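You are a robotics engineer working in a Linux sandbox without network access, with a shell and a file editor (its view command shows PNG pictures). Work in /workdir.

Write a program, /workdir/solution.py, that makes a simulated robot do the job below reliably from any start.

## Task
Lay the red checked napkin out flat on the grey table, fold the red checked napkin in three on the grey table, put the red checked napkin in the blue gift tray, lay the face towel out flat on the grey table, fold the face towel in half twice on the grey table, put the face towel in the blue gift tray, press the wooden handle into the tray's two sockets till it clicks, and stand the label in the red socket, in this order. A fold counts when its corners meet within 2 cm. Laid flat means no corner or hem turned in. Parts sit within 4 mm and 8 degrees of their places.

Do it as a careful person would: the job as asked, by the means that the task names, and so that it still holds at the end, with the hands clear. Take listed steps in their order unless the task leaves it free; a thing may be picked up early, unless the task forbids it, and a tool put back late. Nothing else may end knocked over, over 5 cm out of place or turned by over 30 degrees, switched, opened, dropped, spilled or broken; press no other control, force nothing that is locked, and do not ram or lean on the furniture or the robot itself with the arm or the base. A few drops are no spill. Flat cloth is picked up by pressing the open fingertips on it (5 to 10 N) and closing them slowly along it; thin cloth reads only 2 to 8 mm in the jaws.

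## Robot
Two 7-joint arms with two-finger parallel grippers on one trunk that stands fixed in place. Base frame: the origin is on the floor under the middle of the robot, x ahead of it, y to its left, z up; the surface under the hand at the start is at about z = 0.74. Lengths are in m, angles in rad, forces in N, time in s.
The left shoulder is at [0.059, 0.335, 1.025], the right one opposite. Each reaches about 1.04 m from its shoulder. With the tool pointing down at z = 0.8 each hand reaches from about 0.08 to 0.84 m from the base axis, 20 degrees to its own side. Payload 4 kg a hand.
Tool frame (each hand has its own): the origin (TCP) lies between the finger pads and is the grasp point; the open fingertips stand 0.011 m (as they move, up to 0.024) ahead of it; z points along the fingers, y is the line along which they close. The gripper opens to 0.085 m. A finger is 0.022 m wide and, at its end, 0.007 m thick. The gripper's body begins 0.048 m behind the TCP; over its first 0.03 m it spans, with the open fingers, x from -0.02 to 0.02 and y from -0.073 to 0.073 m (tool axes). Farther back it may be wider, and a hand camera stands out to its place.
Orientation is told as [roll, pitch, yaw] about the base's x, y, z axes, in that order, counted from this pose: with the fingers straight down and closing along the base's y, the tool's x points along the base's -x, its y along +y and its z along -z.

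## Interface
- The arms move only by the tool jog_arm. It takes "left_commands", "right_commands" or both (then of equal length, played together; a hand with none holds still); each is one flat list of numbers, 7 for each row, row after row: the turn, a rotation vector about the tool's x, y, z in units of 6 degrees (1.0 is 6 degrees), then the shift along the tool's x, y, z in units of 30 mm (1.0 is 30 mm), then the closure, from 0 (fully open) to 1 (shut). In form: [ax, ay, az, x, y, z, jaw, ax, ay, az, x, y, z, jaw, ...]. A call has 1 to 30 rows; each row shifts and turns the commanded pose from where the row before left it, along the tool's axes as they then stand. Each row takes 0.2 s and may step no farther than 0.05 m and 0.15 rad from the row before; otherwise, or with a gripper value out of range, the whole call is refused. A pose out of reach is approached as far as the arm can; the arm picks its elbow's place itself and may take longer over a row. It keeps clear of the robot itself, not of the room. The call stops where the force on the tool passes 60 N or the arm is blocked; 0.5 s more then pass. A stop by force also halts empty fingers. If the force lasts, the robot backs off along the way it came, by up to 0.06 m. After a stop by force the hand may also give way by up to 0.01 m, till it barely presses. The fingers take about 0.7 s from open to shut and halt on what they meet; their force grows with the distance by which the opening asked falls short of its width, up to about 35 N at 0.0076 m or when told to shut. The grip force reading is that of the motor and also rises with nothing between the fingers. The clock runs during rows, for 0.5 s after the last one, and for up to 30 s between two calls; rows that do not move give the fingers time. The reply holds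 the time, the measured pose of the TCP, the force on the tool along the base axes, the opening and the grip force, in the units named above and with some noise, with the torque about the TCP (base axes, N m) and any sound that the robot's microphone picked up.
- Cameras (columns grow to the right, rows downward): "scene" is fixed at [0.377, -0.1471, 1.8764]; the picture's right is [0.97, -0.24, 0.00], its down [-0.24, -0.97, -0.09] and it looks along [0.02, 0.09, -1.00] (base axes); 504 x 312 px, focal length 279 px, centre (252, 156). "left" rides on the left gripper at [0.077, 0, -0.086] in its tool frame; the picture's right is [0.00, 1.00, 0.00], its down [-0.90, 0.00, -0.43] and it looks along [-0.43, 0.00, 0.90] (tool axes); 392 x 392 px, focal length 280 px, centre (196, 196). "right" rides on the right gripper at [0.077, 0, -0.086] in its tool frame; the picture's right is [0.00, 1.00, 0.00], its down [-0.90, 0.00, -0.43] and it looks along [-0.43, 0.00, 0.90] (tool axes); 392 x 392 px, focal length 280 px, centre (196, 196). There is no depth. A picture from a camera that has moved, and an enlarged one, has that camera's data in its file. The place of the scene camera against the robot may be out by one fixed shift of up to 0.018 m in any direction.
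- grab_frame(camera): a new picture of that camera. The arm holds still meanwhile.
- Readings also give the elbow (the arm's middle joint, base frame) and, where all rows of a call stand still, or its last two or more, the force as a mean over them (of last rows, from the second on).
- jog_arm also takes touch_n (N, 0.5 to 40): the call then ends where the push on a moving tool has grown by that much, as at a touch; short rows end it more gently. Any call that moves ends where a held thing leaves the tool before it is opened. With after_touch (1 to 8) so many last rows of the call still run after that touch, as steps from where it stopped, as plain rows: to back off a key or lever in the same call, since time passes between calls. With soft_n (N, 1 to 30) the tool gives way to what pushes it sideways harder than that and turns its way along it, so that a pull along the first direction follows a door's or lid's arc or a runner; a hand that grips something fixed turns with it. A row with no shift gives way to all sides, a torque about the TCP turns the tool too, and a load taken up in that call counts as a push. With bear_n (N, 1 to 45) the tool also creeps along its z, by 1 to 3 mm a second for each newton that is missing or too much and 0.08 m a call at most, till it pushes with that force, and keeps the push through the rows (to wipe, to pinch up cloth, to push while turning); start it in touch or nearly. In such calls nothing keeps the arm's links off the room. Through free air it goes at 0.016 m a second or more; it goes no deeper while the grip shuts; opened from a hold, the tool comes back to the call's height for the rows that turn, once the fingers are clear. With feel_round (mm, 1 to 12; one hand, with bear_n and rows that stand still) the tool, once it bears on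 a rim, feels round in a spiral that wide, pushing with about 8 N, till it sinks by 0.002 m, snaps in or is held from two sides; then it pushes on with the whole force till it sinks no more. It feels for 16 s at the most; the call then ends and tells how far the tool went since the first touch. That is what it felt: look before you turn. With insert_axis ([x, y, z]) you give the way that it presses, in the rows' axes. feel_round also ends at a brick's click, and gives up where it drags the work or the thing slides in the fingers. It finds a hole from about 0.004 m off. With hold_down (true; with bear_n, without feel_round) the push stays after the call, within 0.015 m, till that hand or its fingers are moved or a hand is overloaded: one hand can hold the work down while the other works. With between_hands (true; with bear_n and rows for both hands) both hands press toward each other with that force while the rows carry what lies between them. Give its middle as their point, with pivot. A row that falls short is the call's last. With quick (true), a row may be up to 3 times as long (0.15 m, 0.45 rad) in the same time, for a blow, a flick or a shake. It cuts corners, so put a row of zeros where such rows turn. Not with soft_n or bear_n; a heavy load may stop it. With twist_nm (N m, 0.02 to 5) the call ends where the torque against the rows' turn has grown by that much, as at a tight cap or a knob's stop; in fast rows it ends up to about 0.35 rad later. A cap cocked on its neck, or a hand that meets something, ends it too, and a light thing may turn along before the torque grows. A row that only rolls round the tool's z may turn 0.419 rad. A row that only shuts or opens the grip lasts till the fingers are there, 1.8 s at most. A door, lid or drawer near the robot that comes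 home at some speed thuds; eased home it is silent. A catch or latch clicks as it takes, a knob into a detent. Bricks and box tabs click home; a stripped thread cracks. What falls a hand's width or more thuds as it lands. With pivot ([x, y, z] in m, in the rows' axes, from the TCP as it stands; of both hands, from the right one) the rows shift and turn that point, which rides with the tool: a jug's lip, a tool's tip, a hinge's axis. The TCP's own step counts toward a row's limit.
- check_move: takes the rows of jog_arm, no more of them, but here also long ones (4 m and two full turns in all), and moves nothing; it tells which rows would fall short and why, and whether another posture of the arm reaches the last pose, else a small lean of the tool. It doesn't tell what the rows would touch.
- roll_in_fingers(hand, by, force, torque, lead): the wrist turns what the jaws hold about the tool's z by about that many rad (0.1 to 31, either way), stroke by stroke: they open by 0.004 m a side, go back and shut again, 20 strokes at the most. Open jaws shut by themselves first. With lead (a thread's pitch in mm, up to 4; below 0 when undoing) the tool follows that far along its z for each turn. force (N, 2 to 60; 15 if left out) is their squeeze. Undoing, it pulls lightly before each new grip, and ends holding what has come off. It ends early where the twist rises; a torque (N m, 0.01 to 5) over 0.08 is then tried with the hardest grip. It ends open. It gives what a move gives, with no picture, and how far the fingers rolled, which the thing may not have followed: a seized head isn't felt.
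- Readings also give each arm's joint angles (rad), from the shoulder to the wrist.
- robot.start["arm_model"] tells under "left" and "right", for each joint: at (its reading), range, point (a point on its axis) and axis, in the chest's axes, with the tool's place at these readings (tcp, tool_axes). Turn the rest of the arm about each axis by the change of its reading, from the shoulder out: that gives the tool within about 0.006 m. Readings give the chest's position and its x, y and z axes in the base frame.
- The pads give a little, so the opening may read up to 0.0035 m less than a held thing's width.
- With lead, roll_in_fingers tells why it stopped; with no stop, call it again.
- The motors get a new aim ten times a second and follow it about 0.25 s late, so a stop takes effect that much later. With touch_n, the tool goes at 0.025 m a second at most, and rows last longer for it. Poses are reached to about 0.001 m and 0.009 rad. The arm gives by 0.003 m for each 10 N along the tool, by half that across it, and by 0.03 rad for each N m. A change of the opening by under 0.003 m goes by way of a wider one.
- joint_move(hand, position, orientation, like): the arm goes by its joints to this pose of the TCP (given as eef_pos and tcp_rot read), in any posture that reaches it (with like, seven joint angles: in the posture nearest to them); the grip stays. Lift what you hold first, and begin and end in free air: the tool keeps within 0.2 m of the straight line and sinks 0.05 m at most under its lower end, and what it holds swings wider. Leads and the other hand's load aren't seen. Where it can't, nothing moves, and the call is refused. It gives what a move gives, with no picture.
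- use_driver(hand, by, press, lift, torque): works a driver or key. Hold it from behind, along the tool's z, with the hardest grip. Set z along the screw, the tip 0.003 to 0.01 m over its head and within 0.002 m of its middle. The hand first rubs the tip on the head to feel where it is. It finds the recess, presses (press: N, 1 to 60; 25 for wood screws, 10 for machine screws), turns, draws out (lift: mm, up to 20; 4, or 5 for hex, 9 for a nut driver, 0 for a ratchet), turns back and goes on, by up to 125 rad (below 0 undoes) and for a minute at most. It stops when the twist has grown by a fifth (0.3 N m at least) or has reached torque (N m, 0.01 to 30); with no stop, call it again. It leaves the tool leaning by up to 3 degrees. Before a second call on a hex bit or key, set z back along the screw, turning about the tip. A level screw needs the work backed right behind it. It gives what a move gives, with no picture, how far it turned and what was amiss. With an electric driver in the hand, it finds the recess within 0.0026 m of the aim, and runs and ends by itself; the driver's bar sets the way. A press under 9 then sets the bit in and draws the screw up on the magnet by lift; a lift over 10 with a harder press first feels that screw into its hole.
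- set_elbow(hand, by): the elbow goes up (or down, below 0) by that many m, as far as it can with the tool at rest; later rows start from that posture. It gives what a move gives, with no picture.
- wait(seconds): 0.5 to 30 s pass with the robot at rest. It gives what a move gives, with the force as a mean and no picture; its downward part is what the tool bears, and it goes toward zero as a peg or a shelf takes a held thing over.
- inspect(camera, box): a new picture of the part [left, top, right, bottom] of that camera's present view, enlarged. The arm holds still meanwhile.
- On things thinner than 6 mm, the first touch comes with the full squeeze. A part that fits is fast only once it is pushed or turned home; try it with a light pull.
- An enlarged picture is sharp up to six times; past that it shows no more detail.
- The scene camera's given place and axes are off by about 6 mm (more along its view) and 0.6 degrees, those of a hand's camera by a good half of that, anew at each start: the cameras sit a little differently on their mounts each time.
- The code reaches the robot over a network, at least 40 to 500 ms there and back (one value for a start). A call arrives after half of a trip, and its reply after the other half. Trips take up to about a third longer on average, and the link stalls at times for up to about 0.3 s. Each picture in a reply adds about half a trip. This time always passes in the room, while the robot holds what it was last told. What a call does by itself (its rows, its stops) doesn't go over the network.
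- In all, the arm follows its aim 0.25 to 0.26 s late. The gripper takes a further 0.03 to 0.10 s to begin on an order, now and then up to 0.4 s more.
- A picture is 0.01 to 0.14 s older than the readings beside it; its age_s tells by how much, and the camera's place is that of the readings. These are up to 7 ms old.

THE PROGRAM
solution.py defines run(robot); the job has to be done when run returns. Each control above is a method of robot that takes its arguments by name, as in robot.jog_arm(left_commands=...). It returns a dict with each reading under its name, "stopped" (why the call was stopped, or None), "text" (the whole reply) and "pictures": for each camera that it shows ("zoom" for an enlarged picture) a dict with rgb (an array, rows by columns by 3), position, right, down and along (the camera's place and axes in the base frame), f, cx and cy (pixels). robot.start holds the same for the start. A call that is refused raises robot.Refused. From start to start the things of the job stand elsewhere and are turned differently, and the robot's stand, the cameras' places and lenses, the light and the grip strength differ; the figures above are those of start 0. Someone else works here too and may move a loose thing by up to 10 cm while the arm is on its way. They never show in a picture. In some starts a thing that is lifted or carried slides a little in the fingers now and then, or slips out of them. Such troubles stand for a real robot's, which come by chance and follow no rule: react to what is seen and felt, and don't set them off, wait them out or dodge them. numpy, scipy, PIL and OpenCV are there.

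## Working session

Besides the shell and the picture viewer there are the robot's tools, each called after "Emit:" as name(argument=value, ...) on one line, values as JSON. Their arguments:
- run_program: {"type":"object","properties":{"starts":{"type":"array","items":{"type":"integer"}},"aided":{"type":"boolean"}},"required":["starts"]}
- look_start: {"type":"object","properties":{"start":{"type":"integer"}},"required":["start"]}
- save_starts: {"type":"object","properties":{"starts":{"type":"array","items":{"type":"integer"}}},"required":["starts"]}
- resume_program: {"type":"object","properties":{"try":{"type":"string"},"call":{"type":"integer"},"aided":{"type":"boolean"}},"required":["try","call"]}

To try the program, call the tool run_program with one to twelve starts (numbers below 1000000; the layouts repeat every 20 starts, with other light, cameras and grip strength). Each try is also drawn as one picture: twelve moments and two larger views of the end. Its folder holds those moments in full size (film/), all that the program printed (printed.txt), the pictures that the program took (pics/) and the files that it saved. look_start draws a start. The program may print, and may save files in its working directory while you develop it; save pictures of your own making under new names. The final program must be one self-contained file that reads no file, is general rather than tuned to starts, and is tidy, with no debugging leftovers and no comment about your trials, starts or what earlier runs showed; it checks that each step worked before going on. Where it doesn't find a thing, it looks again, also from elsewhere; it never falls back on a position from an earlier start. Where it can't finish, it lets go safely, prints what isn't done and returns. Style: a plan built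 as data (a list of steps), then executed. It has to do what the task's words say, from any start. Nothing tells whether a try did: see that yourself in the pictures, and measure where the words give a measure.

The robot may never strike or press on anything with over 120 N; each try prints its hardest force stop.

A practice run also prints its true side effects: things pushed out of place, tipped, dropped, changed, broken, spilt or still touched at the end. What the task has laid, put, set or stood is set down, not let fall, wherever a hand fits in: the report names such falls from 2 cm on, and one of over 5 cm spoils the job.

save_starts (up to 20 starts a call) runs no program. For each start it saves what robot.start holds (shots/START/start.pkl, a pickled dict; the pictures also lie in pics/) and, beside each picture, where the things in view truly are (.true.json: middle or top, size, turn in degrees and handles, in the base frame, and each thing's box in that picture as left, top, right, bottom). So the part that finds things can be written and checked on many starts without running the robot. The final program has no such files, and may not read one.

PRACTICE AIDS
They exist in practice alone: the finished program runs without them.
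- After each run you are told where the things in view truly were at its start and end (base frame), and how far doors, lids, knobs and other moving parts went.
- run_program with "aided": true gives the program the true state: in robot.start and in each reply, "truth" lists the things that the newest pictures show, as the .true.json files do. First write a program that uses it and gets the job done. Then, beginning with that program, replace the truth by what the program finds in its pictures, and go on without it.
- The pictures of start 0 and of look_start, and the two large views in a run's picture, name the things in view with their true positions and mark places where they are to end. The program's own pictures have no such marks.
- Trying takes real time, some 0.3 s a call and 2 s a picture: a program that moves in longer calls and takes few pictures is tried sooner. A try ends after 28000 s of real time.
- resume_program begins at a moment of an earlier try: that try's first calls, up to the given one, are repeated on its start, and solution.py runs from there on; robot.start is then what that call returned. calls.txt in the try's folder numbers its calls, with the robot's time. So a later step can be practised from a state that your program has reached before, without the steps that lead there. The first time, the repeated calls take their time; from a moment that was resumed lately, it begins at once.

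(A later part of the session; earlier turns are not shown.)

```bash
cd /workdir; cat src/54_fold.py src/60_fitting.py
```

```text
Fold = namedtuple("Fold", "edge pinch thickness offset parts")      # offset: where the edge lands, from its opposite one

RIDGE = 0.018                                 # how high a pinch stands up between the fingers
HEM_SCOOP = Pinch(0.055, -0.006, 8, 0.13)     # the outer finger stands on the table and sweeps up all the layers
STRIP_SCOOP = Pinch(0.05, -0.004, 8, 0.08)
SQUARE_SCOOP = Pinch(0.05, -0.008, 8, 0.25)
# The inner layer of a second fold comes out too long; the first fold shifts it, so that both its ends share the excess.
FIRST_FOLD = Fold(AHEAD, TOWEL.pinch, 0.0006, (0.002, -0.008), (2, 1))
SECOND_FOLD = Fold(LEFT, HEM_SCOOP, 0.0055, (-0.004, 0.004), (2, 2))


class Folding(Spreading):
    """Folds a flat cloth and brings it into the tray."""

    def check_shape(self, slack=0.0):
        """Looks at the cloth, which has to lie as the rectangle that its folds make."""
        edges = sorted(self.look().edges(), key=lambda e: e.length)
        errors = [e.length - self.cloth.side / n - 0.002 for e, n in zip(edges, np.repeat(self.parts, 2))]
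        draw(self.outline, [], 'o'); log('#shape', self.parts, np.round(np.array(errors) * 1000), round(max(e.fault for e in edges) * 1000)); record(self)
        if max(*np.abs(errors), *(e.fault for e in edges)) > 0.017 + slack:
            raise StepFailed("the corners of the %s do not meet" % self.cloth.name)

    def pick_up(self, grip_for, thickness):
        """Pinches the cloth with the grip chosen for its outline, and tells both. A vain pinch leaves it as it lay."""
        for _ in range(3):
            if self.outline is None:
                self.check_shape()
            outline, grip = self.outline, grip_for(self.outline)
            if grip is None:
                break
            log('fold', tuple(grip.pinch), np.round(list(grip.poses.values()), 2).tolist())
            if self.take(grip, 2, thickness):
                return outline, grip
            if self.arms.holders():
                self.press_open(grip, self.arms.holders())
            self.let_go(grip.poses)
        raise StepFailed("the %s is not to be pinched with all its layers" % self.cloth.name)

    def bear(self, paths, **options):
        """Moves the hands that hold the cloth."""
        reply = self.arms.move(paths, **options)
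        if reply["stopped"] or not all(map(self.arms.holding, paths)):
            state(self.arms, 'hang', list(paths))
            self.at = tips_of(self.arms.aim[next(iter(paths))])[:2]
            raise StepFailed("the %s slipped out of the fingers" % self.cloth.name)

    def glide(self, grip, lines, path, speed=0.08):
        """Goes through (way, height) along each hand's line (start, direction)."""
        self.bear({h: [fingertips_at(start + way * s, TABLE_Z + z, *grip.poses[h][3:5]) for s, z in path]
                   for h, (start, way) in lines.items()}, speed=speed)

    def lines_across(self, outline, edge, grip, offset=(0, 0)):
        """For each hand, the line from its place on this edge to the matching place on the opposite one."""
        lines = {}
        for hand, bite in grip.bites.items():
            start, end = (min((b.at for b in e.bites(0.0155)), key=lambda at: abs((at - bite.at) @ edge.way))
                          for e in (edge, outline.edge(edge.inward)))
            lines[hand] = start, (end + 1.2 * np.array(offset) - start) / self.cloth.side
        return lines

    def release(self, outward, sweep):
        """Opens the fingers of both hands, and lets the inner ones tip the standing fold outward."""
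        arms = self.arms
        state(arms, 'down')
        arms.hold({h: 0.02 if sweep else 0.05 for h in HANDS})
        if sweep:
            arms.move({h: shifted(arms.aim[h], *(outward * sweep)) for h in HANDS}, speed=0.05)
        middle = np.mean([arms.aim[h][:2] for h in HANDS], axis=0)
        arms.move({h: [shifted(arms.aim[h], dz=0.05), shifted(arms.aim[h], *(0.03 * unit(arms.aim[h][:2] - middle)), 0.14)] for h in HANDS})

    def fold_in_half(self, fold):
        side, level = self.cloth.side, self.cloth.thickness * self.layers * 2
        radius = side / 2 - fold.pinch.margin - fold.pinch.gap
        outline, grip = self.pick_up(lambda o: self.steady_grip(o.edge(fold.edge).bites(0.014), fold.pinch, -2 * radius * fold.edge), fold.thickness)
        edge = outline.edge(fold.edge)
        self.glide(grip, self.lines_across(outline, edge, grip, V.get(fold.parts, fold.offset)),
                   [(side / 2 - radius * np.cos(t), level + max(0.004, 0.7 * radius * np.sin(t))) for t in np.linspace(0, np.pi, 9)[1:]])
        self.release(edge.inward, 0)
        self.parts, self.at = fold.parts, outline.middle + edge.inward * side / 4
        self.check_shape()

    def hem_below(self, hand, start, way):
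        """How far along this line the cloth on the table begins, seen from the hand that holds its upper part."""
        here = tips_of(self.arms.aim[hand])[:2]
        m = Map(self.worker.picture(hand), TABLE_Z + 0.002, (here[0] - 0.13, here[0] + 0.13), (here[1] - 0.13, here[1] + 0.13))
        points = m.place(np.argwhere(self.cloth.mask(m))) - start
        aside = np.abs(points @ left_of(unit(way)))
        firsts = [(points[np.abs(aside - d) < 0.001] @ way).min(initial=1.0) / (way @ way) for d in np.arange(0.016, 0.06, 0.002)]
        return float(np.percentile(firsts, 35))

    def fold_in_three(self):
        """Lifts the cloth at a third of its length, lays the long part out and folds back over it with the short part tucked in."""
        third = self.cloth.side / 3
        drop = third - RIDGE
        outline, grip = self.pick_up(lambda o: self.steady_grip(o.edge(AHEAD).bites(0.014), Pinch(2 * RIDGE, drop, 7, 0), -0.07 * AHEAD), 0.0006)
        edge = outline.edge(AHEAD)
        lines, first = self.lines_across(outline, edge, grip), edge.middle[0] - 0.535
        self.glide(grip, lines, [(third + RIDGE, 0.06), (first, third + drop + 0.014)], 0.1)
        self.settle(HANDS)
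        self.glide(grip, lines, [(first + 0.004, third + drop + 0.004), (first + third + 0.016, drop), (first + 0.045, 0.052)], 0.06)
        hems = {h: np.clip(self.hem_below(h, *lines[h]), first - 0.03, first + 0.02) for h in HANDS}
        log('# hems', np.array(list(hems.values())) - first)
        lines = {h: (start + way * hems[h], way) for h, (start, way) in lines.items()}
        self.glide(grip, lines, [(RIDGE + 0.012, 0.03), (RIDGE, 3 * self.cloth.thickness + 0.003)], 0.06)
        self.release(-edge.inward, 0.025)
        self.parts, self.at = (3, 1), edge.middle + edge.inward * (first + third / 2)
        self.check_shape()

    def check_in_tray(self, tray, floor):
        self.at, self.base = tray.middle, floor
        self.check_shape(0.005)
        tray = self.things.find_tray()
        if (np.abs(tray.local(self.outline.ring)) > [tray.length / 2, tray.width / 2]).any():
            raise StepFailed("the %s hangs over the tray's rim" % self.cloth.name)

    def strip_into_tray(self):
        """Lets the strip hang from both hands by its closed edge, turns it to run along the tray and lays it across the floor."""
        def turn_for(outline):
            return nearest_turn(tray.angle - bearing(outline.edge(AHEAD).way), QUARTER, np.pi)

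        arms, tray = self.arms, self.things.find_tray()
        outline, grip = self.pick_up(lambda o: self.steady_grip(o.edge(AHEAD).bites(0.02), STRIP_SCOOP, -0.15 * LEFT, turn_for(o) + 0.3), 0.0026)
        edge, turn = outline.edge(AHEAD), turn_for(outline)
        left, right = (tips_of(arms.aim[h])[:2] for h in HANDS)
        middle, half = (left + right) / 2, (left - right) / 2
        drop, outward = self.cloth.side / 3 - grip.pinch.gap - grip.pinch.margin + 0.003, -heading(bearing(edge.inward) + turn)
        touch, high = tray.at(-0.015) - outward * 0.047, tray.top + drop + 0.05
        stations = [(middle + edge.inward * 0.03, 0, TABLE_Z + drop + 0.01), (middle + edge.inward * 0.03, 0, high)]
        stations += [(middle + (touch - middle) * t ** 2, t, high) for t in np.linspace(0, 1, 7)[1:]]
        stations += [(touch, 1, TRAY_FLOOR + drop + 0.025), (touch + outward * (drop + 0.012), 1, TRAY_FLOOR + 0.022),
                     (touch + outward * (drop + 0.02), 1, TRAY_FLOOR + 0.011)]
        paths = {h: [self.worker.reaching(h, centre + SIDE[h] * (np.linalg.norm(half) - 0.001) * heading(bearing(half) + turn * t), z,
                                          arms.aim[h][3] + turn * t, arms.aim[h][4] * (1 - t)) for centre, t, z in stations] for h in HANDS}
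        self.bear({h: p[:-2] for h, p in paths.items()}, speed=0.12, spin=0.45)
        state(arms, 'hang')
        self.settle(HANDS)
        arms.move({h: p[-2:] for h, p in paths.items()}, speed=0.06)
        self.release(outward, 0.025)
        arms.move({"left": shifted(arms.aim["left"], 0, 0.2, 0.06), "right": shifted(arms.aim["right"], dz=0.1)})
        self.check_in_tray(tray, TRAY_FLOOR)

    def square_into_tray(self):
        """Lets the folded cloth hang by its last crease and lays it along the tray, on top of what lies there."""
        arms, hand, tray, floor = self.arms, "right", self.things.find_tray(), TRAY_FLOOR + 0.008
        outline, grip = self.pick_up(lambda o: self.one_hand_grip(Bite(o.edge(LEFT).middle, o.edge(LEFT).inward), SQUARE_SCOOP, [hand]), 0.008)
        here, inward, length = arms.aim[hand], outline.edge(LEFT).inward, outline.edge(AHEAD).length
        drop, yaw = length - grip.pinch.gap - grip.pinch.margin, nearest_turn(tray.angle - QUARTER, -0.9, np.pi)
        start, along = tips_of(here)[:2], -self.inner_side(grip, hand) * heading(yaw + QUARTER)
        touch = tray.middle - along * (length / 2 + 0.005)
        path = [fingertips_at(start + inward * drop * (1 - np.cos(t)) * 0.7, TABLE_Z + 0.02 + drop * np.sin(t), here[3]) for t in (0.5, 1, QUARTER)]
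        path += [shifted(path[-1], dz=0.075), fingertips_at(touch, TABLE_Z + drop + 0.095, yaw), fingertips_at(touch, floor + drop + 0.03, yaw)]
        self.bear({hand: path}, speed=0.12, spin=0.6)
        state(arms, 'hang', [hand])
        self.settle([hand])
        level = floor + self.layers * self.cloth.thickness
        arms.move({hand: [fingertips_at(touch + along * (drop + 0.015) * np.sin(t), level + (floor + drop + 0.03 - level) * (1 - t / QUARTER), yaw)
                          for t in np.linspace(0, QUARTER, 6)[1:]]}, speed=0.07)
        state(arms, 'down', [hand])
        self.work_fingers(grip, [hand], grip.pinch.gap)
        arms.move({hand: shifted(arms.aim[hand], dz=0.15)})
        self.check_in_tray(tray, floor)


# ------------------------------------------------------ the handle and the label

Part = namedtuple("Part", "name seat grip_z tips radius colour socket_colour depth forces")
Held = namedtuple("Held", "point axes")       # the middle between a part's tips and its axes, in the tool frame

HANDLE = Part("wooden handle", HANDLE_SEAT, 0.886, (-HANDLE_SPAN / 2, HANDLE_SPAN / 2), 0.006, is_dark_wood, is_wood, 0.03, (20, 30, 40))
LABEL = Part("label", LABEL_SEAT, 0.826, (0.0,), 0.0025, is_stick, is_red, 0.022, (4,))
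FEELS = [np.zeros(2)] + [r * heading(QUARTER + k * np.pi + turn) for r in (0.0017, 0.0033) for turn in (0, 1.05, -1.05) for k in (0, 1)]
FOOT_Z = 0.745                                # of a part that stands in the holder
DOWN = np.array([0.0, 0.0, -1.0])


def shaft_in(view, tip, colour):
    """For the shaft that ends near this point: the normal of the plane through it and the camera, and the ray to its end."""
    red, yellow, _ = np.moveaxis(tones_of(view.rgb), -1, 0)
    mask = cv2.morphologyEx((colour(red, yellow) & (view.free > 0)).astype(np.uint8), cv2.MORPH_OPEN, np.ones((5, 5))) > 0
    end, above = view.project([tip, tip - 0.02 * DOWN])
    scale, down = np.linalg.norm(end - above) / 0.02, unit(end - above)
    near = np.linalg.norm(np.moveaxis(np.indices(mask.shape)[::-1], 0, -1) - above, axis=-1) < 0.025 * scale
    pixels = np.argwhere(largest(mask, near))[:, ::-1]
    for _ in range(2):
        along, across = pixels @ down, pixels @ left_of(down)
        last = along.max(initial=0)
        shaft = (along < last - 0.009 * scale) & (along > last - 0.032 * scale)
        if shaft.sum() < 200 or np.std(across[shaft]) > 0.009 * scale:
            return None
        slope, offset = np.polyfit(along[shaft], across[shaft], 1)
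        end, down = last * down + (offset + slope * last) * left_of(down), unit(down + slope * left_of(down))
    return unit(np.cross(view.ray(end), view.ray(end - 50 * down))), unit(view.ray(end))


class Fitting:
    """Takes one part out of the holder and sets it into the tray's sockets."""

    hand = "right"

    def __init__(self, things, part):
        self.things, self.worker, self.arms, self.part = things, things.worker, things.arms, part

    def move(self, path, **options):
        reply = self.arms.move({self.hand: path}, **options)
        if self.arms.opening(self.hand) < 0.002:
            raise StepFailed("the %s slipped out of the fingers" % self.part.name)
        return reply

    def socket_near(self, place, yaw):
        """The middle of the socket's hole, seen from right above it."""
        worker, target = self.worker, np.r_[place, SOCKET_TOP]
        past_part = np.r_[0.045 * heading(yaw + QUARTER), 0.07] * self.arms.holding(self.hand)
        for height in (0.22, 0.26, 0.3):
            worker.go({self.hand: camera_at(target + past_part + [0, 0, height], target, yaw)}, worker.spare_fingers())
            m = Map(worker.close_up(self.hand, target, 0.025), SOCKET_TOP, *np.column_stack([target[:2] - 0.026, target[:2] + 0.026]))
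            face = largest(opened(self.part.socket_colour(m.red, m.yellow) & m.seen, 0.001))
            if face.sum() > 100:
                hole = largest(opened(hull_of(face) & (m.light < np.percentile(m.light[face], 70) - 0.55), 0.001))
                log('socket', face.sum(), hole.sum(), m.place(np.argwhere(hole).mean(0)), m.place(np.argwhere(hull_of(face)).mean(0)), place)
                if 15 < hole.sum() < 170:
                    return m.place(np.argwhere(hole).mean(0))
                target[:2] = m.place(np.argwhere(face).mean(0))
        raise StepFailed("the socket for the %s is not to be seen" % self.part.name)

    def sockets(self):
        """The places of the part's sockets, and the yaw in which it goes into them."""
        tray = self.things.find_tray()
        yaw = nearest_turn(tray.angle + QUARTER, -QUARTER, np.pi)
        if len(self.part.tips) == 1:
            return [self.socket_near(tray.at(RED_SOCKET), yaw)], yaw
        a, b = (self.socket_near(tray.at(0, across), 0.0) for across in self.part.tips)
        return [a, b], nearest_turn(bearing(a - b), yaw, np.pi)

    def take(self):
        """Grips the part in the holder with the tool upright and draws it straight up."""
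        arms, hand = self.arms, self.hand
        for _ in range(3):
            holder = self.things.find_holder()
            p = pose(holder.at(self.part.seat), self.part.grip_z, nearest_turn(holder.angle, -QUARTER, np.pi))
            if self.worker.go({hand: [np.r_[p[:2], 1.02, p[3:]], shifted(p, dz=0.04)]}, {hand: 0.04}):
                arms.move({hand: p}, speed=0.025, touch_n=4)
                arms.hold({hand: np.r_[0.03, 0.02, 0.014, 0, 0, 0]}, 6); state(arms, 'gripped', [hand])
                if arms.arrived(hand, p) and 0.002 < arms.opening(hand) < 0.009:
                    self.things.loaded = False
                    self.move(shifted(p, dz=0.035), speed=0.04); state(arms, 'lifted', [hand])
                    return self.move(shifted(p, dz=0.07))
            arms.hold({hand: 0.04})
            arms.move({hand: shifted(arms.aim[hand], dz=0.12)})
        raise StepFailed("the %s is not to be had from the holder" % self.part.name)

    def gauge(self):
        """Holds the part low over the bare table, where the other hand's camera measures how it sits in the fingers."""
        arms, hand, part, lane = self.arms, self.hand, self.part, self.worker.lane
        p = pose((0.44, lane + 0.03), part.grip_z + 0.025, -QUARTER)
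        self.move([np.r_[p[:2], arms.aim[hand][2], p[3:]], p], speed=0.12)
        tool = arms.measured(hand)
        tips = tool[:3] + np.array([(x, 0, part.grip_z - FOOT_Z) for x in part.tips]) @ axes_of(tool).T
        sights = [[] for _ in tips]
        for x in (0.28, 0.6, 0.22, 0.54):
            eye = np.array([x, lane + 0.27, 1.0])
            arms.move({other(hand): camera_at(eye, tips.mean(0), 0.0)})
            for tip, found in zip(tips, sights):
                view = self.worker.close_up(other(hand), tip - 0.012 * DOWN, 0.035)
                shaft = shaft_in(view, tip, part.colour)
                if shaft:
                    found.append((view.eye, *shaft))
            if all(len(found) > 1 and np.ptp([eye[0] for eye, _, _ in found]) > 0.2 for found in sights):
                break
        else:
            raise StepFailed("the %s is not to be seen in the fingers" % part.name)
        ends, ways = [], []
        for found in sights:
            eyes, normals, rays = np.moveaxis(found, 1, 0)
            planes = np.vstack([normals, 0.05 * np.cross(normals, rays)])
            through = np.vstack([eyes, eyes + [part.radius * unit(ray * [1, 1, 0]) for ray in rays]])
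            ends.append((np.linalg.lstsq(planes, (planes * through).sum(1), rcond=None)[0] - tool[:3]) @ axes_of(tool))
            ways.append(np.linalg.svd(normals)[2][-1] @ axes_of(tool))
        point = np.mean(ends, axis=0)
        log('gauge', np.array(ends) * 1000, np.array(ways))
        if len(ends) == 2:
            along = unit(ends[1] - ends[0])
            down = unit(point - along * (point @ along))
        else:
            down = ways[0] * np.sign(ways[0][2])
            along = unit(np.cross([0, 1, 0], down))
        return Held(point, np.column_stack([along, np.cross(down, along), down]))

    def depth(self, held):
        """How far the tips are below the sockets' tops."""
        tool = self.arms.measured(self.hand)
        return SOCKET_TOP - (tool[:3] + axes_of(tool) @ held.point)[2]

    def rise(self, held):
        self.move(shifted(self.arms.aim[self.hand], dz=self.depth(held) + 0.045), speed=0.06)

    def feel_in(self, held, middle, yaw):
        """Feels for the sockets with light touches round their place; tells whether the tips went in."""
        arms, hand = self.arms, self.hand
        axes = axes_of(pose(middle, 0, yaw)) @ held.axes.T
        p = pose_of(axes, np.r_[middle, SOCKET_TOP + 0.009] - axes @ held.point, yaw)
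        self.rise(held)
        high = arms.aim[hand][2]
        self.move([np.r_[p[0], arms.aim[hand][1], high, p[3:]], np.r_[p[:2], high, p[3:]], p], speed=0.12)
        for offset in FEELS:
            for _ in range(2):
                self.move(arms.aim[hand] + np.clip(shifted(p, *offset) - arms.measured(hand), -0.015, 0.015))
            log('miss', (arms.measured(hand)[:3] + axes_of(arms.measured(hand)) @ held.point - [*middle, SOCKET_TOP]) * 1000, nearest_turn(arms.measured(hand)[3] - p[3], 0))
            self.move(shifted(arms.aim[hand], dz=-0.016 - self.part.depth), speed=0.015, touch_n=3)
            log('depth', self.depth(held), arms.force(hand))
            if self.depth(held) > 0.006:
                return bool(arms.reading["stopped"])
        return False

    def press_home(self, held, clicks):
        """Presses the part in, harder and with a new grip for as long as no click is heard; tells whether it is home."""
        arms, hand = self.arms, self.hand
        for count, force in enumerate(self.part.forces):
            if count:
                arms.hold({hand: 0.016})
                arms.hold({hand: 0}, 3)
            arms.hold({hand: 0}, 8, bear_n=force)
            log('pressed', force, self.depth(held), arms.force(hand))
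            if arms.clicks > clicks:
                return True
        return self.depth(held) > self.part.depth - 0.005

    def is_seen_in(self, socket):
        """Whether the part's straight shaft is seen to stand in this socket."""
        worker, target = self.worker, np.r_[socket, SOCKET_TOP]
        outward = unit(socket - self.things.tray.middle)
        for turn in (0.6, -0.6, 1.2, -1.2):
            eye = target + np.r_[0.12 * heading(bearing(outward) + turn), 0.26]
            if eye[0] > 0.25 and worker.go({self.hand: camera_at(eye, target, -QUARTER)}, worker.spare_fingers()):
                view = worker.close_up(self.hand, target - 0.012 * DOWN, 0.035)
                shaft = shaft_in(view, target, self.part.colour)
                log('seen in', turn, shaft and (np.linalg.norm(np.cross(shaft[1], target - view.eye)), shaft[0][2]))
                if shaft and np.linalg.norm(np.cross(shaft[1], target - view.eye)) < 0.009 and abs(shaft[0][2]) < 0.14:
                    return True
        return False

    def fit(self):
        arms, hand = self.arms, self.hand
        for _ in range(4):
            sockets, yaw = self.sockets()
            if not arms.holding(hand):
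                self.take()
            held, clicks = self.gauge(), arms.clicks
            if self.feel_in(held, np.mean(sockets, axis=0), yaw):
                home = self.press_home(held, clicks)
                arms.hold({hand: 0.035})
                arms.move({hand: shifted(arms.aim[hand], dz=0.13)})
                if home and (self.part is HANDLE or self.is_seen_in(*sockets)):
                    return
                break
            self.rise(held)
        raise StepFailed("the %s does not go home" % self.part.name)
```

```bash
cd /workdir; cat src/52_spread.py src/30_outline.py
```

```text
Lay = namedtuple("Lay", "trail tip trust turned")     # where a laid cloth trails, the tip it was held by, if that is a corner
Choice = namedtuple("Choice", "worth bites whole_hem trust")
SHORTEST_HEM = 0.112                          # that both hands can pinch side by side


class Spreading(ClothWork):
    """Turns a heap into a flat square, by taking it up at the best corners and hems that show and drawing it out."""

    def settle(self, hands):
        self.arms.hold({h: 0 for h in hands}, 4)

    def lay_by_tip(self, hand, yaw, trust):
        """Lets the cloth hang from this hand and draws it along the table."""
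        arms, x, y = self.arms, 0.45, self.lane - 0.16
        here = arms.aim[hand]
        length = self.cloth.side * 1.41 - 0.045
        start = fingertips_at((x, y), TABLE_Z + length + 0.02, yaw)
        arms.move({hand: [shifted(here, dz=np.clip(start[2] - here[2], 0, 0.2)),
                          np.r_[here[:2] * 0.7 + start[:2] * 0.3, start[2] + 0.03, here[3] * 0.7 + yaw * 0.3, 0, 0],
                          shifted(start, dz=0.03)]}, speed=0.2)
        state(arms, 'hang', [hand])
        if arms.holding(hand):
            self.settle([hand])
            arms.move({hand: [start] + [fingertips_at((x, y + length * np.sin(t)), TABLE_Z + 0.012 + (length + 0.008) * (1 - t / QUARTER), yaw)
                                        for t in np.linspace(0, QUARTER, 6)[1:]]}, speed=0.14)
        self.at = np.array([x, self.lane + 0.02])
        trust *= arms.holding(hand)
        self.let_go([hand])
        return Lay(-LEFT, np.array([x, y + length + 0.02]), trust, False)

    def carry(self, stations, **options):
        poses = [side_by_side(np.array(s[0]), *s[1:]) for s in stations]
        return self.arms.move({h: [p[h] for p in poses] for h in HANDS}, **options)

    def spacing(self):
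        return np.linalg.norm(tips_of(self.arms.measured("left")) - tips_of(self.arms.measured("right")))

    def lay_by_hem(self, grip, whole_hem, turn_over):
        """Lifts the cloth by two points of its rim, pulls it taut and draws it out over the table."""
        arms, side = self.arms, self.cloth.side
        left, right = (tips_of(arms.aim[h])[:2] for h in HANDS)
        middle, spacing = (left + right) / 2, np.linalg.norm(left - right)
        turn = nearest_turn(bearing(left - right) - QUARTER, 0)
        twists = np.array([arms.aim[h][3] - turn - SIDE[h] * QUARTER for h in HANDS])
        way = np.sign(heading(turn + twists[0]) @ grip.bites["left"].inward) * (1 if turn_over else -1)
        centre, top = np.array([0.49, self.lane]), TABLE_Z + side + 0.06
        self.carry([(middle + (centre - middle) * t * t, TABLE_Z + 0.1 + (top - TABLE_Z - 0.1) * min(1, 1.5 * t),
                     turn * (1 - t), spacing, twists * (1 - t)) for t in np.linspace(0, 1, 7)], speed=0.18)
        if not whole_hem and len(arms.holders()) == 2:
            self.carry([(centre, top, 0, s) for s in np.linspace(spacing, side * 1.45, 5)[1:]], speed=0.025, touch_n=3)
            log('stretched', spacing, self.spacing())
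            spacing = self.spacing() - 0.008
            self.carry([(centre, top, 0, spacing)])
        state(arms, 'hang')
        y = self.lane + max(0.0, spacing - side) / 2
        length = side if spacing < side * 1.05 else side * 0.8
        start, end = (0.34, 0.385 + length) if way > 0 else (0.68, (0.62 if whole_hem else 0.645) - min(length, 0.263))
        if len(arms.holders()) == 2:
            self.carry([((start, y), top, 0, spacing)], speed=0.15)
            self.settle(HANDS)
        if len(arms.holders()) == 2:
            path = [(start + (end - start) * np.sin(t), 0.02 + (length - 0.02) * (1 - t / QUARTER)) for t in np.linspace(0, QUARTER, 6)]
            self.carry([((x, y), TABLE_Z + z, 0, spacing) for x, z in path + [(end, self.cloth.thickness + 0.005)]], speed=0.13)
            state(arms, 'down')
        held = arms.holders()
        if len(held) == 1 and arms.aim[held[0]][2] > TABLE_Z + 0.06:
            arms.move({other(held[0]): self.worker.parked(other(held[0]))}, {other(held[0]): FULL_OPENING})
            return self.lay_by_tip(held[0], 0.0, 0.6)
        self.at = np.array([0.5, y])
        if len(held) == 2 and not turn_over:
            self.press_open(grip, HANDS)
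        self.let_go(HANDS)
        return Lay(-way * AHEAD, None, 0.0, turn_over)

    def hem_trust(self, outline, corner, k, length):
        """From 0 to 1: how likely this stretch of the rim is a hem and not a crease."""
        inward = left_of(corner.ways[k]) * (1, -1)[k]
        return outline.along_checks(corner.at, corner.ways[k], max(length, 0.02), inward) if self.cloth.checked else 0.85

    def corner_trust(self, outline, lay):
        """From 0 to 1 for each tip of the outline: how likely it is a corner of the cloth."""
        trust = {}
        for c in outline.corners:
            hems = [self.hem_trust(outline, c, k, min(c.lengths[k], 0.045)) for k in (0, 1)]
            trust[c] = max(c.squareness * np.sqrt(hems[0] * hems[1]), 0.1)
            if lay and lay.tip is not None:
                if (outline.ring @ lay.trail).max() - c.at @ lay.trail < 0.01:
                    trust[c] = max(trust[c], 0.35)
                if np.linalg.norm(c.at - lay.tip) < 0.04:
                    trust[c] = max(trust[c], 0.7 * lay.trust)
        return trust

    def hem_choices(self, outline, trust):
        """Ways to take the cloth up by a corner and a second point of its hem."""
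        side = self.cloth.side
        for c, k in itertools.product(outline.corners, (0, 1)):
            run, length = c.runs[k], c.lengths[k]
            if not 0.04 < length < side + 0.02:
                continue
            way = unit(run[-1] - c.at) if length > SHORTEST_HEM else c.ways[k]
            inward = left_of(way) * (1, -1)[k]
            partner = max([trust[d] for d in outline.corners if np.linalg.norm(d.at - run[-1]) < 0.02], default=0)
            share = min(length / side, 1)
            worth = np.sqrt(trust[c] * self.hem_trust(outline, c, k, length)) * (0.1 + 0.6 * share + 0.6 * partner * share ** 8)
            second = c.at + way * (max(length, SHORTEST_HEM) - 0.016)
            for depth in (0.0, 0.01, 0.02, 0.03):
                if outline.covers(second + np.outer(depth + np.array([0.006, 0.02, 0.04]), inward)):
                    bites = [Bite(c.at + way * 0.016, inward), Bite(second + inward * depth, inward)]
                    yield Choice(worth * (1 - 8 * depth), bites, share > 0.96, trust[c])
                    break

    def choices(self, outline, lay):
        """The ways to take the cloth up: by one tip, by a hem, or by two corners."""
        side, trust = self.cloth.side, self.corner_trust(outline, lay)
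        tips = {c: Bite(c.at + c.inward * 0.012, c.inward) for c in outline.corners}
        spread = np.clip((outline.area / side ** 2 - 0.3) / 0.3, 0, 1)
        found = [Choice(1e-4, [Bite(outline.middle - way * 0.024, way)], False, 0.0) for way in (AHEAD, LEFT)]
        for c, tip in tips.items():
            worth = 0.07 + 0.07 * trust[c] + 0.04 * (outline.middle - c.at) @ c.inward / side
            again = lay and lay.tip is not None and np.linalg.norm(c.at - lay.tip) < 0.04
            found.append(Choice(worth * (1 - 0.7 * spread) * (0.6 if again else 1), [tip], False, trust[c]))
        if outline.area < 0.24 * side ** 2 or self.base != TABLE_Z or outline.middle[1] > self.lane + 0.2:
            return found
        found += self.hem_choices(outline, trust)
        for c, d in itertools.combinations(outline.corners, 2):
            span = np.linalg.norm(c.at - d.at) / side
            if 0.35 < span < 1.03:
                found.append(Choice((0.45 + 0.4 * span) * trust[c] * trust[d], [tips[c], tips[d]], False, trust[c]))
        return found

    def best_grip(self, outline, lay, whim):
        """The most promising choice that the hands can reach. Some chance keeps it from repeating a vain one."""
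        def rated(choice):
            places = np.array([b.at for b in choice.bites])
            worth = choice.worth * (1 - 0.2 * unit(places[0] - places[-1])[0] ** 2) * np.exp(whim * self.worker.chance.normal())
            if lay and lay.tip is None and (places @ lay.trail).max() < (outline.ring @ lay.trail).min() + 0.04:
                worth *= 0.1 if lay.turned else 0.6
            elif lay and lay.turned and (places @ lay.trail).min() < (outline.ring @ lay.trail).min() + 0.04:
                worth *= 0.4
            return choice._replace(worth=worth)

        best = None
        for choice in sorted(map(rated, self.choices(outline, lay)), key=lambda c: -c.worth):
            if best and choice.worth < best[1].worth:
                break
            bites = choice.bites
            grip = self.lifting_grip(bites, self.cloth.pinch) if len(bites) == 2 else self.one_hand_grip(bites[0], self.cloth.pinch)
            if grip is not None:
                worth = choice.worth * (1 - 0.8 * max(abs(p[4]) for p in grip.poses.values()) * (len(bites) == 1))
                if not best or worth > best[1].worth:
                    best = grip, choice._replace(worth=worth)
        if not best:
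            raise StepFailed("no hand can reach the " + self.cloth.name)
        choice = best[1]; bites = choice.bites
        log('choice', choice.worth, [np.round(b.at, 3).tolist() for b in bites], choice.whole_hem, choice.trust, whim)
        draw(outline, [b.at + b.inward * d for b in bites for d in (0, 0.02)], 'o')
        return best

    def take_up_and_lay(self, outline, lay, whim, turn_over):
        """One round of unfolding."""
        grip, choice = self.best_grip(outline, lay, whim)
        if not self.take(grip):
            self.let_go(grip.poses)
            return None
        self.base, self.parts = TABLE_Z, (1, 1)
        if len(grip.poses) == 2:
            if turn_over: log('#flip')
            return self.lay_by_hem(grip, choice.whole_hem, turn_over)
        (hand, p), = grip.poses.items()
        yaw = 0.0 if self.inner_side(grip, hand) < 0 else np.pi
        if lay and lay.tip is not None and np.linalg.norm(lay.tip - p[:2]) < 0.07:
            yaw = self.worker.chance.uniform(0.6, 2.6)
        return self.lay_by_tip(hand, SIDE[hand] * max(yaw, 0.3 * (hand == "right")), choice.trust)

    def slide(self, edge, tucks):
        """Draws the cloth over the table by fingertips pressed on one hem, which pulls out pleats and sets it square."""
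        arms, outward = self.arms, -np.sign(edge.inward[0])
        goal = np.array([0.685 if outward > 0 else 0.335, self.lane])
        insets = [0.02 + max([1.41 * np.linalg.norm(b - a) for a, b in tucks if np.linalg.norm(a - end) < 0.01], default=0) for end in edge.ends]
        grip = self.steady_grip(edge.bites(insets), PRESS, goal - edge.middle)
        draw(self._o, [b.at for b in edge.bites(insets)], 'o'); log('#slide')
        if grip is None or not self.come_over(grip):
            return
        self.press_on(grip.poses, PRESS)
        ends = {h: goal + SIDE[h] * LEFT * (np.linalg.norm(b.at - edge.middle) + 0.002) for h, b in grip.bites.items()}
        arms.move({h: shifted(arms.aim[h], *(spot_of(Bite(ends[h], -outward * AHEAD), PRESS) - spot_of(b, PRESS)))
                   for h, b in grip.bites.items()}, speed=0.05, bear_n=PRESS.force)
        state(arms, 'slid')
        arms.move({h: shifted(arms.aim[h], dz=0.12) for h in HANDS})
        self.at = self.at + goal - edge.middle

    def turn_out(self, place, rim):
        """One finger holds the cloth down while the other one catches a turned-in flap, lifts it over and presses it out."""
        hinge, inward = np.clip(np.linalg.norm(rim - place) + 0.003, 0.014, 0.036), unit(rim - place)
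        travel = 2 * hinge + 0.007
        pinch = Pinch(np.clip(0.083 - travel, 0.004, 0.024), travel + 0.005, 4, 0)
        grip = self.one_hand_grip(Bite(place, inward), pinch)
        draw(self._o, [place, rim], 'o'); log('#rub%.0f' % (np.linalg.norm(rim - place) * 1000), grip is not None)
        if grip is None or not self.come_over(grip):
            return
        self.press_on(grip.poses, pinch)
        (hand, p), = grip.poses.items()
        gone = np.linspace(0, travel, int(travel / 0.0036) + 1)[1:]
        rise = np.interp(gone, [0.011, 0.5 * hinge + 0.009, hinge + 0.006, 1.5 * hinge + 0.005, travel], [0, 0.4, 0.6, 0.45, -0.04]) * min(hinge, 0.022)
        rolls = -self.inner_side(grip, hand) * np.arcsin(rise / (pinch.gap + gone + 0.007))
        held, offset = place + inward * (pinch.margin + pinch.gap), self.arms.aim[hand] - p
        track = [fingertips_at(held - inward * gap / 2 * np.cos(roll), self.top(), p[3], p[4], roll, gap) + offset
                 for gap, roll in zip(pinch.gap + gone, rolls)]
        self.arms.play({hand: track + track[-1:] * 4}, {hand: np.r_[pinch.gap + gone, [pinch.gap + travel] * 4]}, bear_n=pinch.force)
        state(self.arms, 'rubbed', [hand])
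        self.arms.move({hand: shifted(self.arms.aim[hand], dz=0.12)})

    def is_flat(self, outline, slack):
        side = self.cloth.side
        return outline.area > (0.97 - 5 * slack) * side ** 2 and all(
            abs(e.length - side) < 0.01 + slack and e.fault < FLAT_WITHIN + slack for e in outline.edges())

    def is_in_lane(self, outline):
        return abs(outline.edge(AHEAD).inward[1]) < 0.2 and abs(outline.middle[1] - self.lane) < 0.035 and 0.46 < outline.middle[0] < 0.56

    def spread(self):
        """Goes on until the cloth is seen to lie flat and square in the lane."""
        lay, slid, tried, best, vain = None, False, [], 0.0, 0
        for count in range(80):
            outline = self._o = self.outline or self.look()
            flat, share = self.is_flat(outline, np.interp(count, [20, 60], [0, 0.003])), outline.area / self.cloth.side ** 2
            if flat and self.is_in_lane(outline):
                draw(outline, [], 'o')
                self.base, self.parts = TABLE_Z, (1, 1)
                return
            if self.arms.reading['time'] > V['limit']: break
            self.outline = None
            trail = lay.trail if lay and lay.tip is None else AHEAD * np.sign(0.51 - outline.middle[0]) if flat else None
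            tucks, turned = outline.tucks() if share > 0.78 else [], bool(lay and lay.turned)
            fresh = [(a, b) for a, b in tucks if len(tried) < 5 and not any(
                np.linalg.norm(a - c) < 0.025 and abs(np.linalg.norm(b - a) - np.linalg.norm(d - c)) < 0.004 for c, d in tried)]
            if not slid and not turned and trail is not None and share > 0.8 and abs(outline.edge(trail).inward[1]) < 0.5:
                self.slide(outline.edge(trail), tucks)
                slid = True
            elif fresh and (turned or share > 0.87):
                for tuck in fresh:
                    self.turn_out(*tuck)
                tried += fresh
            else:
                best, vain = max(best, share), 0 if share > best + 0.02 else vain + 1
                small = any(np.linalg.norm(a - b) < 0.028 for a, b in tucks)
                turn_over = bool(tried and tucks) and not turned and (small or vain > 0) and share > 0.92
                lay = self.take_up_and_lay(outline, lay, min(0.05 + 0.04 * vain, 0.25), turn_over)
                slid, tried = False, []
        raise StepFailed("the %s does not come to lie flat" % self.cloth.name)


# ------------------------------------------------------------ cloth outlines

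Bite = namedtuple("Bite", "at inward")        # a point of the rim, and the way into the cloth
FLAT_WITHIN = 0.0085                          # how far the rim of a flat cloth may stray from a square


def grown(mask, radius):
    return cv2.distanceTransform((~mask).astype(np.uint8), cv2.DIST_L2, 5) * CELL <= radius


def closed(mask, radius):
    return ~grown(~grown(mask, radius), radius)


def opened(mask, radius):
    return grown(~grown(~mask, radius), radius)


def largest(mask, weight=None):
    """The connected patch that holds the most of `weight`."""
    count, labels = cv2.connectedComponents(mask.astype(np.uint8))
    sums = np.bincount(labels[mask if weight is None else mask & weight], minlength=max(count, 2))
    return labels == 1 + np.argmax(sums[1:])


def mat_colours(m):
    green = (m.red < -0.07) & (m.yellow > 0.04)
    blue = (m.red < -0.12) & (m.yellow < -0.15)
    return opened(green & m.seen, 0.002), opened(blue & m.seen, 0.002)


def brighter_than_table(m, away):
    """How much lighter each cell is than the bare table round about it; `away` are the cells that may be table."""
    bare = (away & m.seen & (np.abs(m.red) < 0.04) & (np.abs(m.yellow) < 0.04)).astype(np.float32)
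    return m.light - cv2.blur(m.light * bare, (61, 61)) / (cv2.blur(bare, (61, 61)) + 1e-4)


def napkin_mask(m):
    red = opened(m.seen & (m.red > 0.16) & (m.yellow < np.minimum(0.26, m.red * 0.8)) & (m.yellow > -0.1) & (m.light > -1.6), 0.0015)
    body = largest(closed(red, 0.009))
    green, blue = mat_colours(m)
    bright = np.clip(brighter_than_table(m, ~grown(body, 0.008)), 0, 0.3)
    cream = (m.red + m.yellow + 0.4 * bright > 0.105) & (m.yellow < m.red + 0.4 * bright - 0.01) & (m.yellow < 0.26)
    cream &= grown(body, 0.017) & ~grown(green | blue, 0.012) & m.seen & (m.yellow > 0)
    cloth = ndimage.binary_fill_holes(largest(opened(closed(body | cream, 0.002), 0.002), body))
    return largest(cloth & grown(opened(cloth, 0.0055) | body, 0.002), body)


def towel_mask(m):
    yellow = m.seen & (m.yellow > 0.42) & (m.red > -0.02) & (m.light > -1.6)
    body = largest(opened(yellow & (m.red < 0.38 * m.yellow), 0.009))
    return ndimage.binary_fill_holes(largest(opened(grown(body, 0.006) & yellow, 0.0015), body))


class Corner:
    """A point of an outline, with the straight stretches that leave it."""

    def __init__(self, ring, index):
        self.ways, self.runs = [], []
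        middles = []
        for step in (1, -1):
            side = np.roll(ring, -index, axis=0)[::step] if step > 0 else np.roll(ring[::-1], index + 1, axis=0)
            run = straight_run(side[:len(ring) // 2])
            near = side[4:max(min(run, 40), 14)]
            way = np.linalg.svd(near - near.mean(0))[2][0]
            self.ways.append(way * np.sign(way @ (near[-1] - side[0])))
            self.runs.append(side[:run + 1].copy())
            middles.append(near.mean(0))
        self.angle = float(np.arccos(np.clip(self.ways[0] @ self.ways[1], -1, 1)))
        self.inward = unit(left_of(self.ways[0]) - left_of(self.ways[1]) + self.ways[0] + self.ways[1])
        self.at = ring[index]
        along = np.linalg.lstsq(np.column_stack([self.ways[0], -self.ways[1]]), middles[1] - middles[0], rcond=None)[0]
        crossing = middles[0] + along[0] * self.ways[0]
        self.blunt = float(np.linalg.norm(crossing - self.at))
        if self.blunt < 0.006:
            self.at = crossing
        self.lengths = [float(np.linalg.norm(run[-1] - self.at)) for run in self.runs]
        self.squareness = float(np.exp(-((self.angle - QUARTER) / 0.33) ** 2 - (self.blunt / 0.009) ** 2)
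                                * min(1.0, min(self.lengths) / 0.04))


def straight_run(points):
    """How many of these points follow the first one in a nearly straight line."""
    best = 10
    for end in range(12, len(points), 2):
        chord = points[end] - points[0]
        off = np.abs((points[:end] - points[0]) @ left_of(unit(chord))).max()
        if off < 0.003 + 0.028 * np.linalg.norm(chord):
            best = end
        elif off > 0.016:
            break
    reach = (points[:best + 1] - points[0]) @ unit(points[max(best - 12, 6)] - points[0])
    bends = np.diff(reach[::3]) < 0.0018
    late = np.flatnonzero(bends[-5:])
    return best if not len(late) or best < 20 else 3 * (len(bends) - 5 + late[0])


class Outline:
    """The rim of a cloth seen from above: a ring of points one millimetre apart, running anticlockwise."""

    def __init__(self, m, mask):
        self.map, self.mask = m, mask
        self.area = mask.sum() * CELL ** 2
        contour = max(cv2.findContours(mask.astype(np.uint8), cv2.RETR_EXTERNAL, cv2.CHAIN_APPROX_NONE)[0], key=len)
        ring = ndimage.gaussian_filter1d(m.place(contour[:, 0, ::-1]), 1.2, axis=0, mode="wrap")
        if np.sum(ring[:, 0] * np.roll(ring[:, 1], -1) - ring[:, 1] * np.roll(ring[:, 0], -1)) < 0:
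            ring = ring[::-1]
        loop = np.vstack([ring, ring[:1]])
        arc = np.r_[0, np.cumsum(np.linalg.norm(np.diff(loop, axis=0), axis=1))]
        self.ring = np.column_stack([np.interp(np.arange(0, arc[-1], 0.001), arc, c) for c in loop.T])
        self.middle = m.place(np.argwhere(mask).mean(0))
        self.whole = not (grown(mask, 0.004) & ~m.seen).any() and not (mask[[0, -1]].any() or mask[:, [0, -1]].any())
        turn = (self.turning(9) + self.turning(20)) / 2
        peaks = np.flatnonzero((turn == ndimage.maximum_filter1d(turn, 31, mode="wrap")) & (turn > 0.6))
        self.corners = [Corner(self.ring, i) for i in peaks]

    def along_checks(self, start, way, length, inward):
        """From 0 to 1: how well the check pattern beside this stretch of the rim runs along with it."""
        along, across = np.meshgrid(np.arange(0.004, length - 0.003, 0.001), np.arange(0.003, 0.024, 0.001))
        cells = self.map.cell(start + along[..., None] * way + across[..., None] * inward)
        red = ndimage.gaussian_filter(ndimage.map_coordinates(self.map.red, np.moveaxis(cells, -1, 0), order=1), 0.5)
        slope = np.gradient(red, axis=1) + 1j * np.gradient(red, axis=0)
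        fit = (np.abs(slope) ** 2 * np.cos(4 * np.angle(slope))).sum() / ((np.abs(slope) ** 2).sum() + 1e-9)
        return float(np.clip((fit - 0.08) / 0.25, 0.05, 1))

    def turning(self, span):
        back, on = self.ring - np.roll(self.ring, span, axis=0), np.roll(self.ring, -span, axis=0) - self.ring
        return np.arctan2(back[:, 0] * on[:, 1] - back[:, 1] * on[:, 0], (back * on).sum(1))

    def edges(self):
        """The four sides of the rectangle that fits the outline best, anticlockwise."""
        box = cv2.boxPoints(cv2.minAreaRect((self.ring * 1000).astype(np.float32))).astype(float) / 1000
        if left_of(box[1] - box[0]) @ (box[2] - box[1]) < 0:
            box = box[::-1]
        lines = []
        for a, b in zip(box, np.roll(box, -1, axis=0)):
            way, length = unit(b - a), np.linalg.norm(b - a)
            along = np.linspace(0.12, 0.88, 40) * length
            beside = np.abs((self.ring - a) @ way - along[:, None]) < 0.0015
            depth = np.where(beside, (self.ring - a) @ left_of(way), 0.3).min(1)
            slope, offset = 0.0, np.median(depth)
            for reach in (0.012, 0.006, 0.003):
                fits = np.abs(depth - offset - slope * along) < reach
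                if fits.sum() > 12:
                    slope = np.clip(np.polyfit(along[fits], depth[fits], 1)[0], -0.3, 0.3)
                    offset = np.mean(depth[fits] - slope * along[fits])
            lines.append((a + offset * left_of(way), unit(way + slope * left_of(way))))
        corners = [p + u * np.linalg.solve(np.column_stack([u, -v]), q - p)[0] for (p, u), (q, v) in zip(lines, lines[-1:] + lines)]
        return [Edge(a, b, self.ring) for a, b in zip(corners, corners[1:] + corners)]

    def edge(self, outward):
        return min(self.edges(), key=lambda e: e.inward @ outward)

    def covers(self, points):
        return ndimage.map_coordinates(self.mask, self.map.cell(points).T, order=0).all()

    def tucks(self):
        """Where a corner or a stretch of hem is turned in: the place where it should lie, and the nearest point of the rim."""
        edges = self.edges()
        places = [e.ends[0] for e in edges] + [e.worst for e in edges if np.linalg.norm(e.worst - e.middle) < 0.35 * e.length]
        pairs = [(p, self.ring[np.linalg.norm(self.ring - p, axis=1).argmin()]) for p in places]
        return [(a, b) for a, b in pairs if FLAT_WITHIN <= np.linalg.norm(b - a) < 0.05 and (b - a) @ (self.middle - a) > 0]


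class Edge:
    """A side of a cloth that lies as a rectangle; `fault` tells how far the rim strays from it."""

    def __init__(self, a, b, ring):
        self.ends, self.middle = (a, b), (a + b) / 2
        self.length, self.way = float(np.linalg.norm(b - a)), unit(b - a)
        self.inward = left_of(self.way)
        points = np.linspace(a, b, 60)
        misses = np.linalg.norm(points[:, None] - ring, axis=-1).min(1)
        self.fault, self.worst = float(misses.max()), points[misses.argmax()]

    def bites(self, insets):
        first, last = np.broadcast_to(insets, 2)
        return [Bite(self.ends[0] + self.way * first, self.inward), Bite(self.ends[1] - self.way * last, self.inward)]
```

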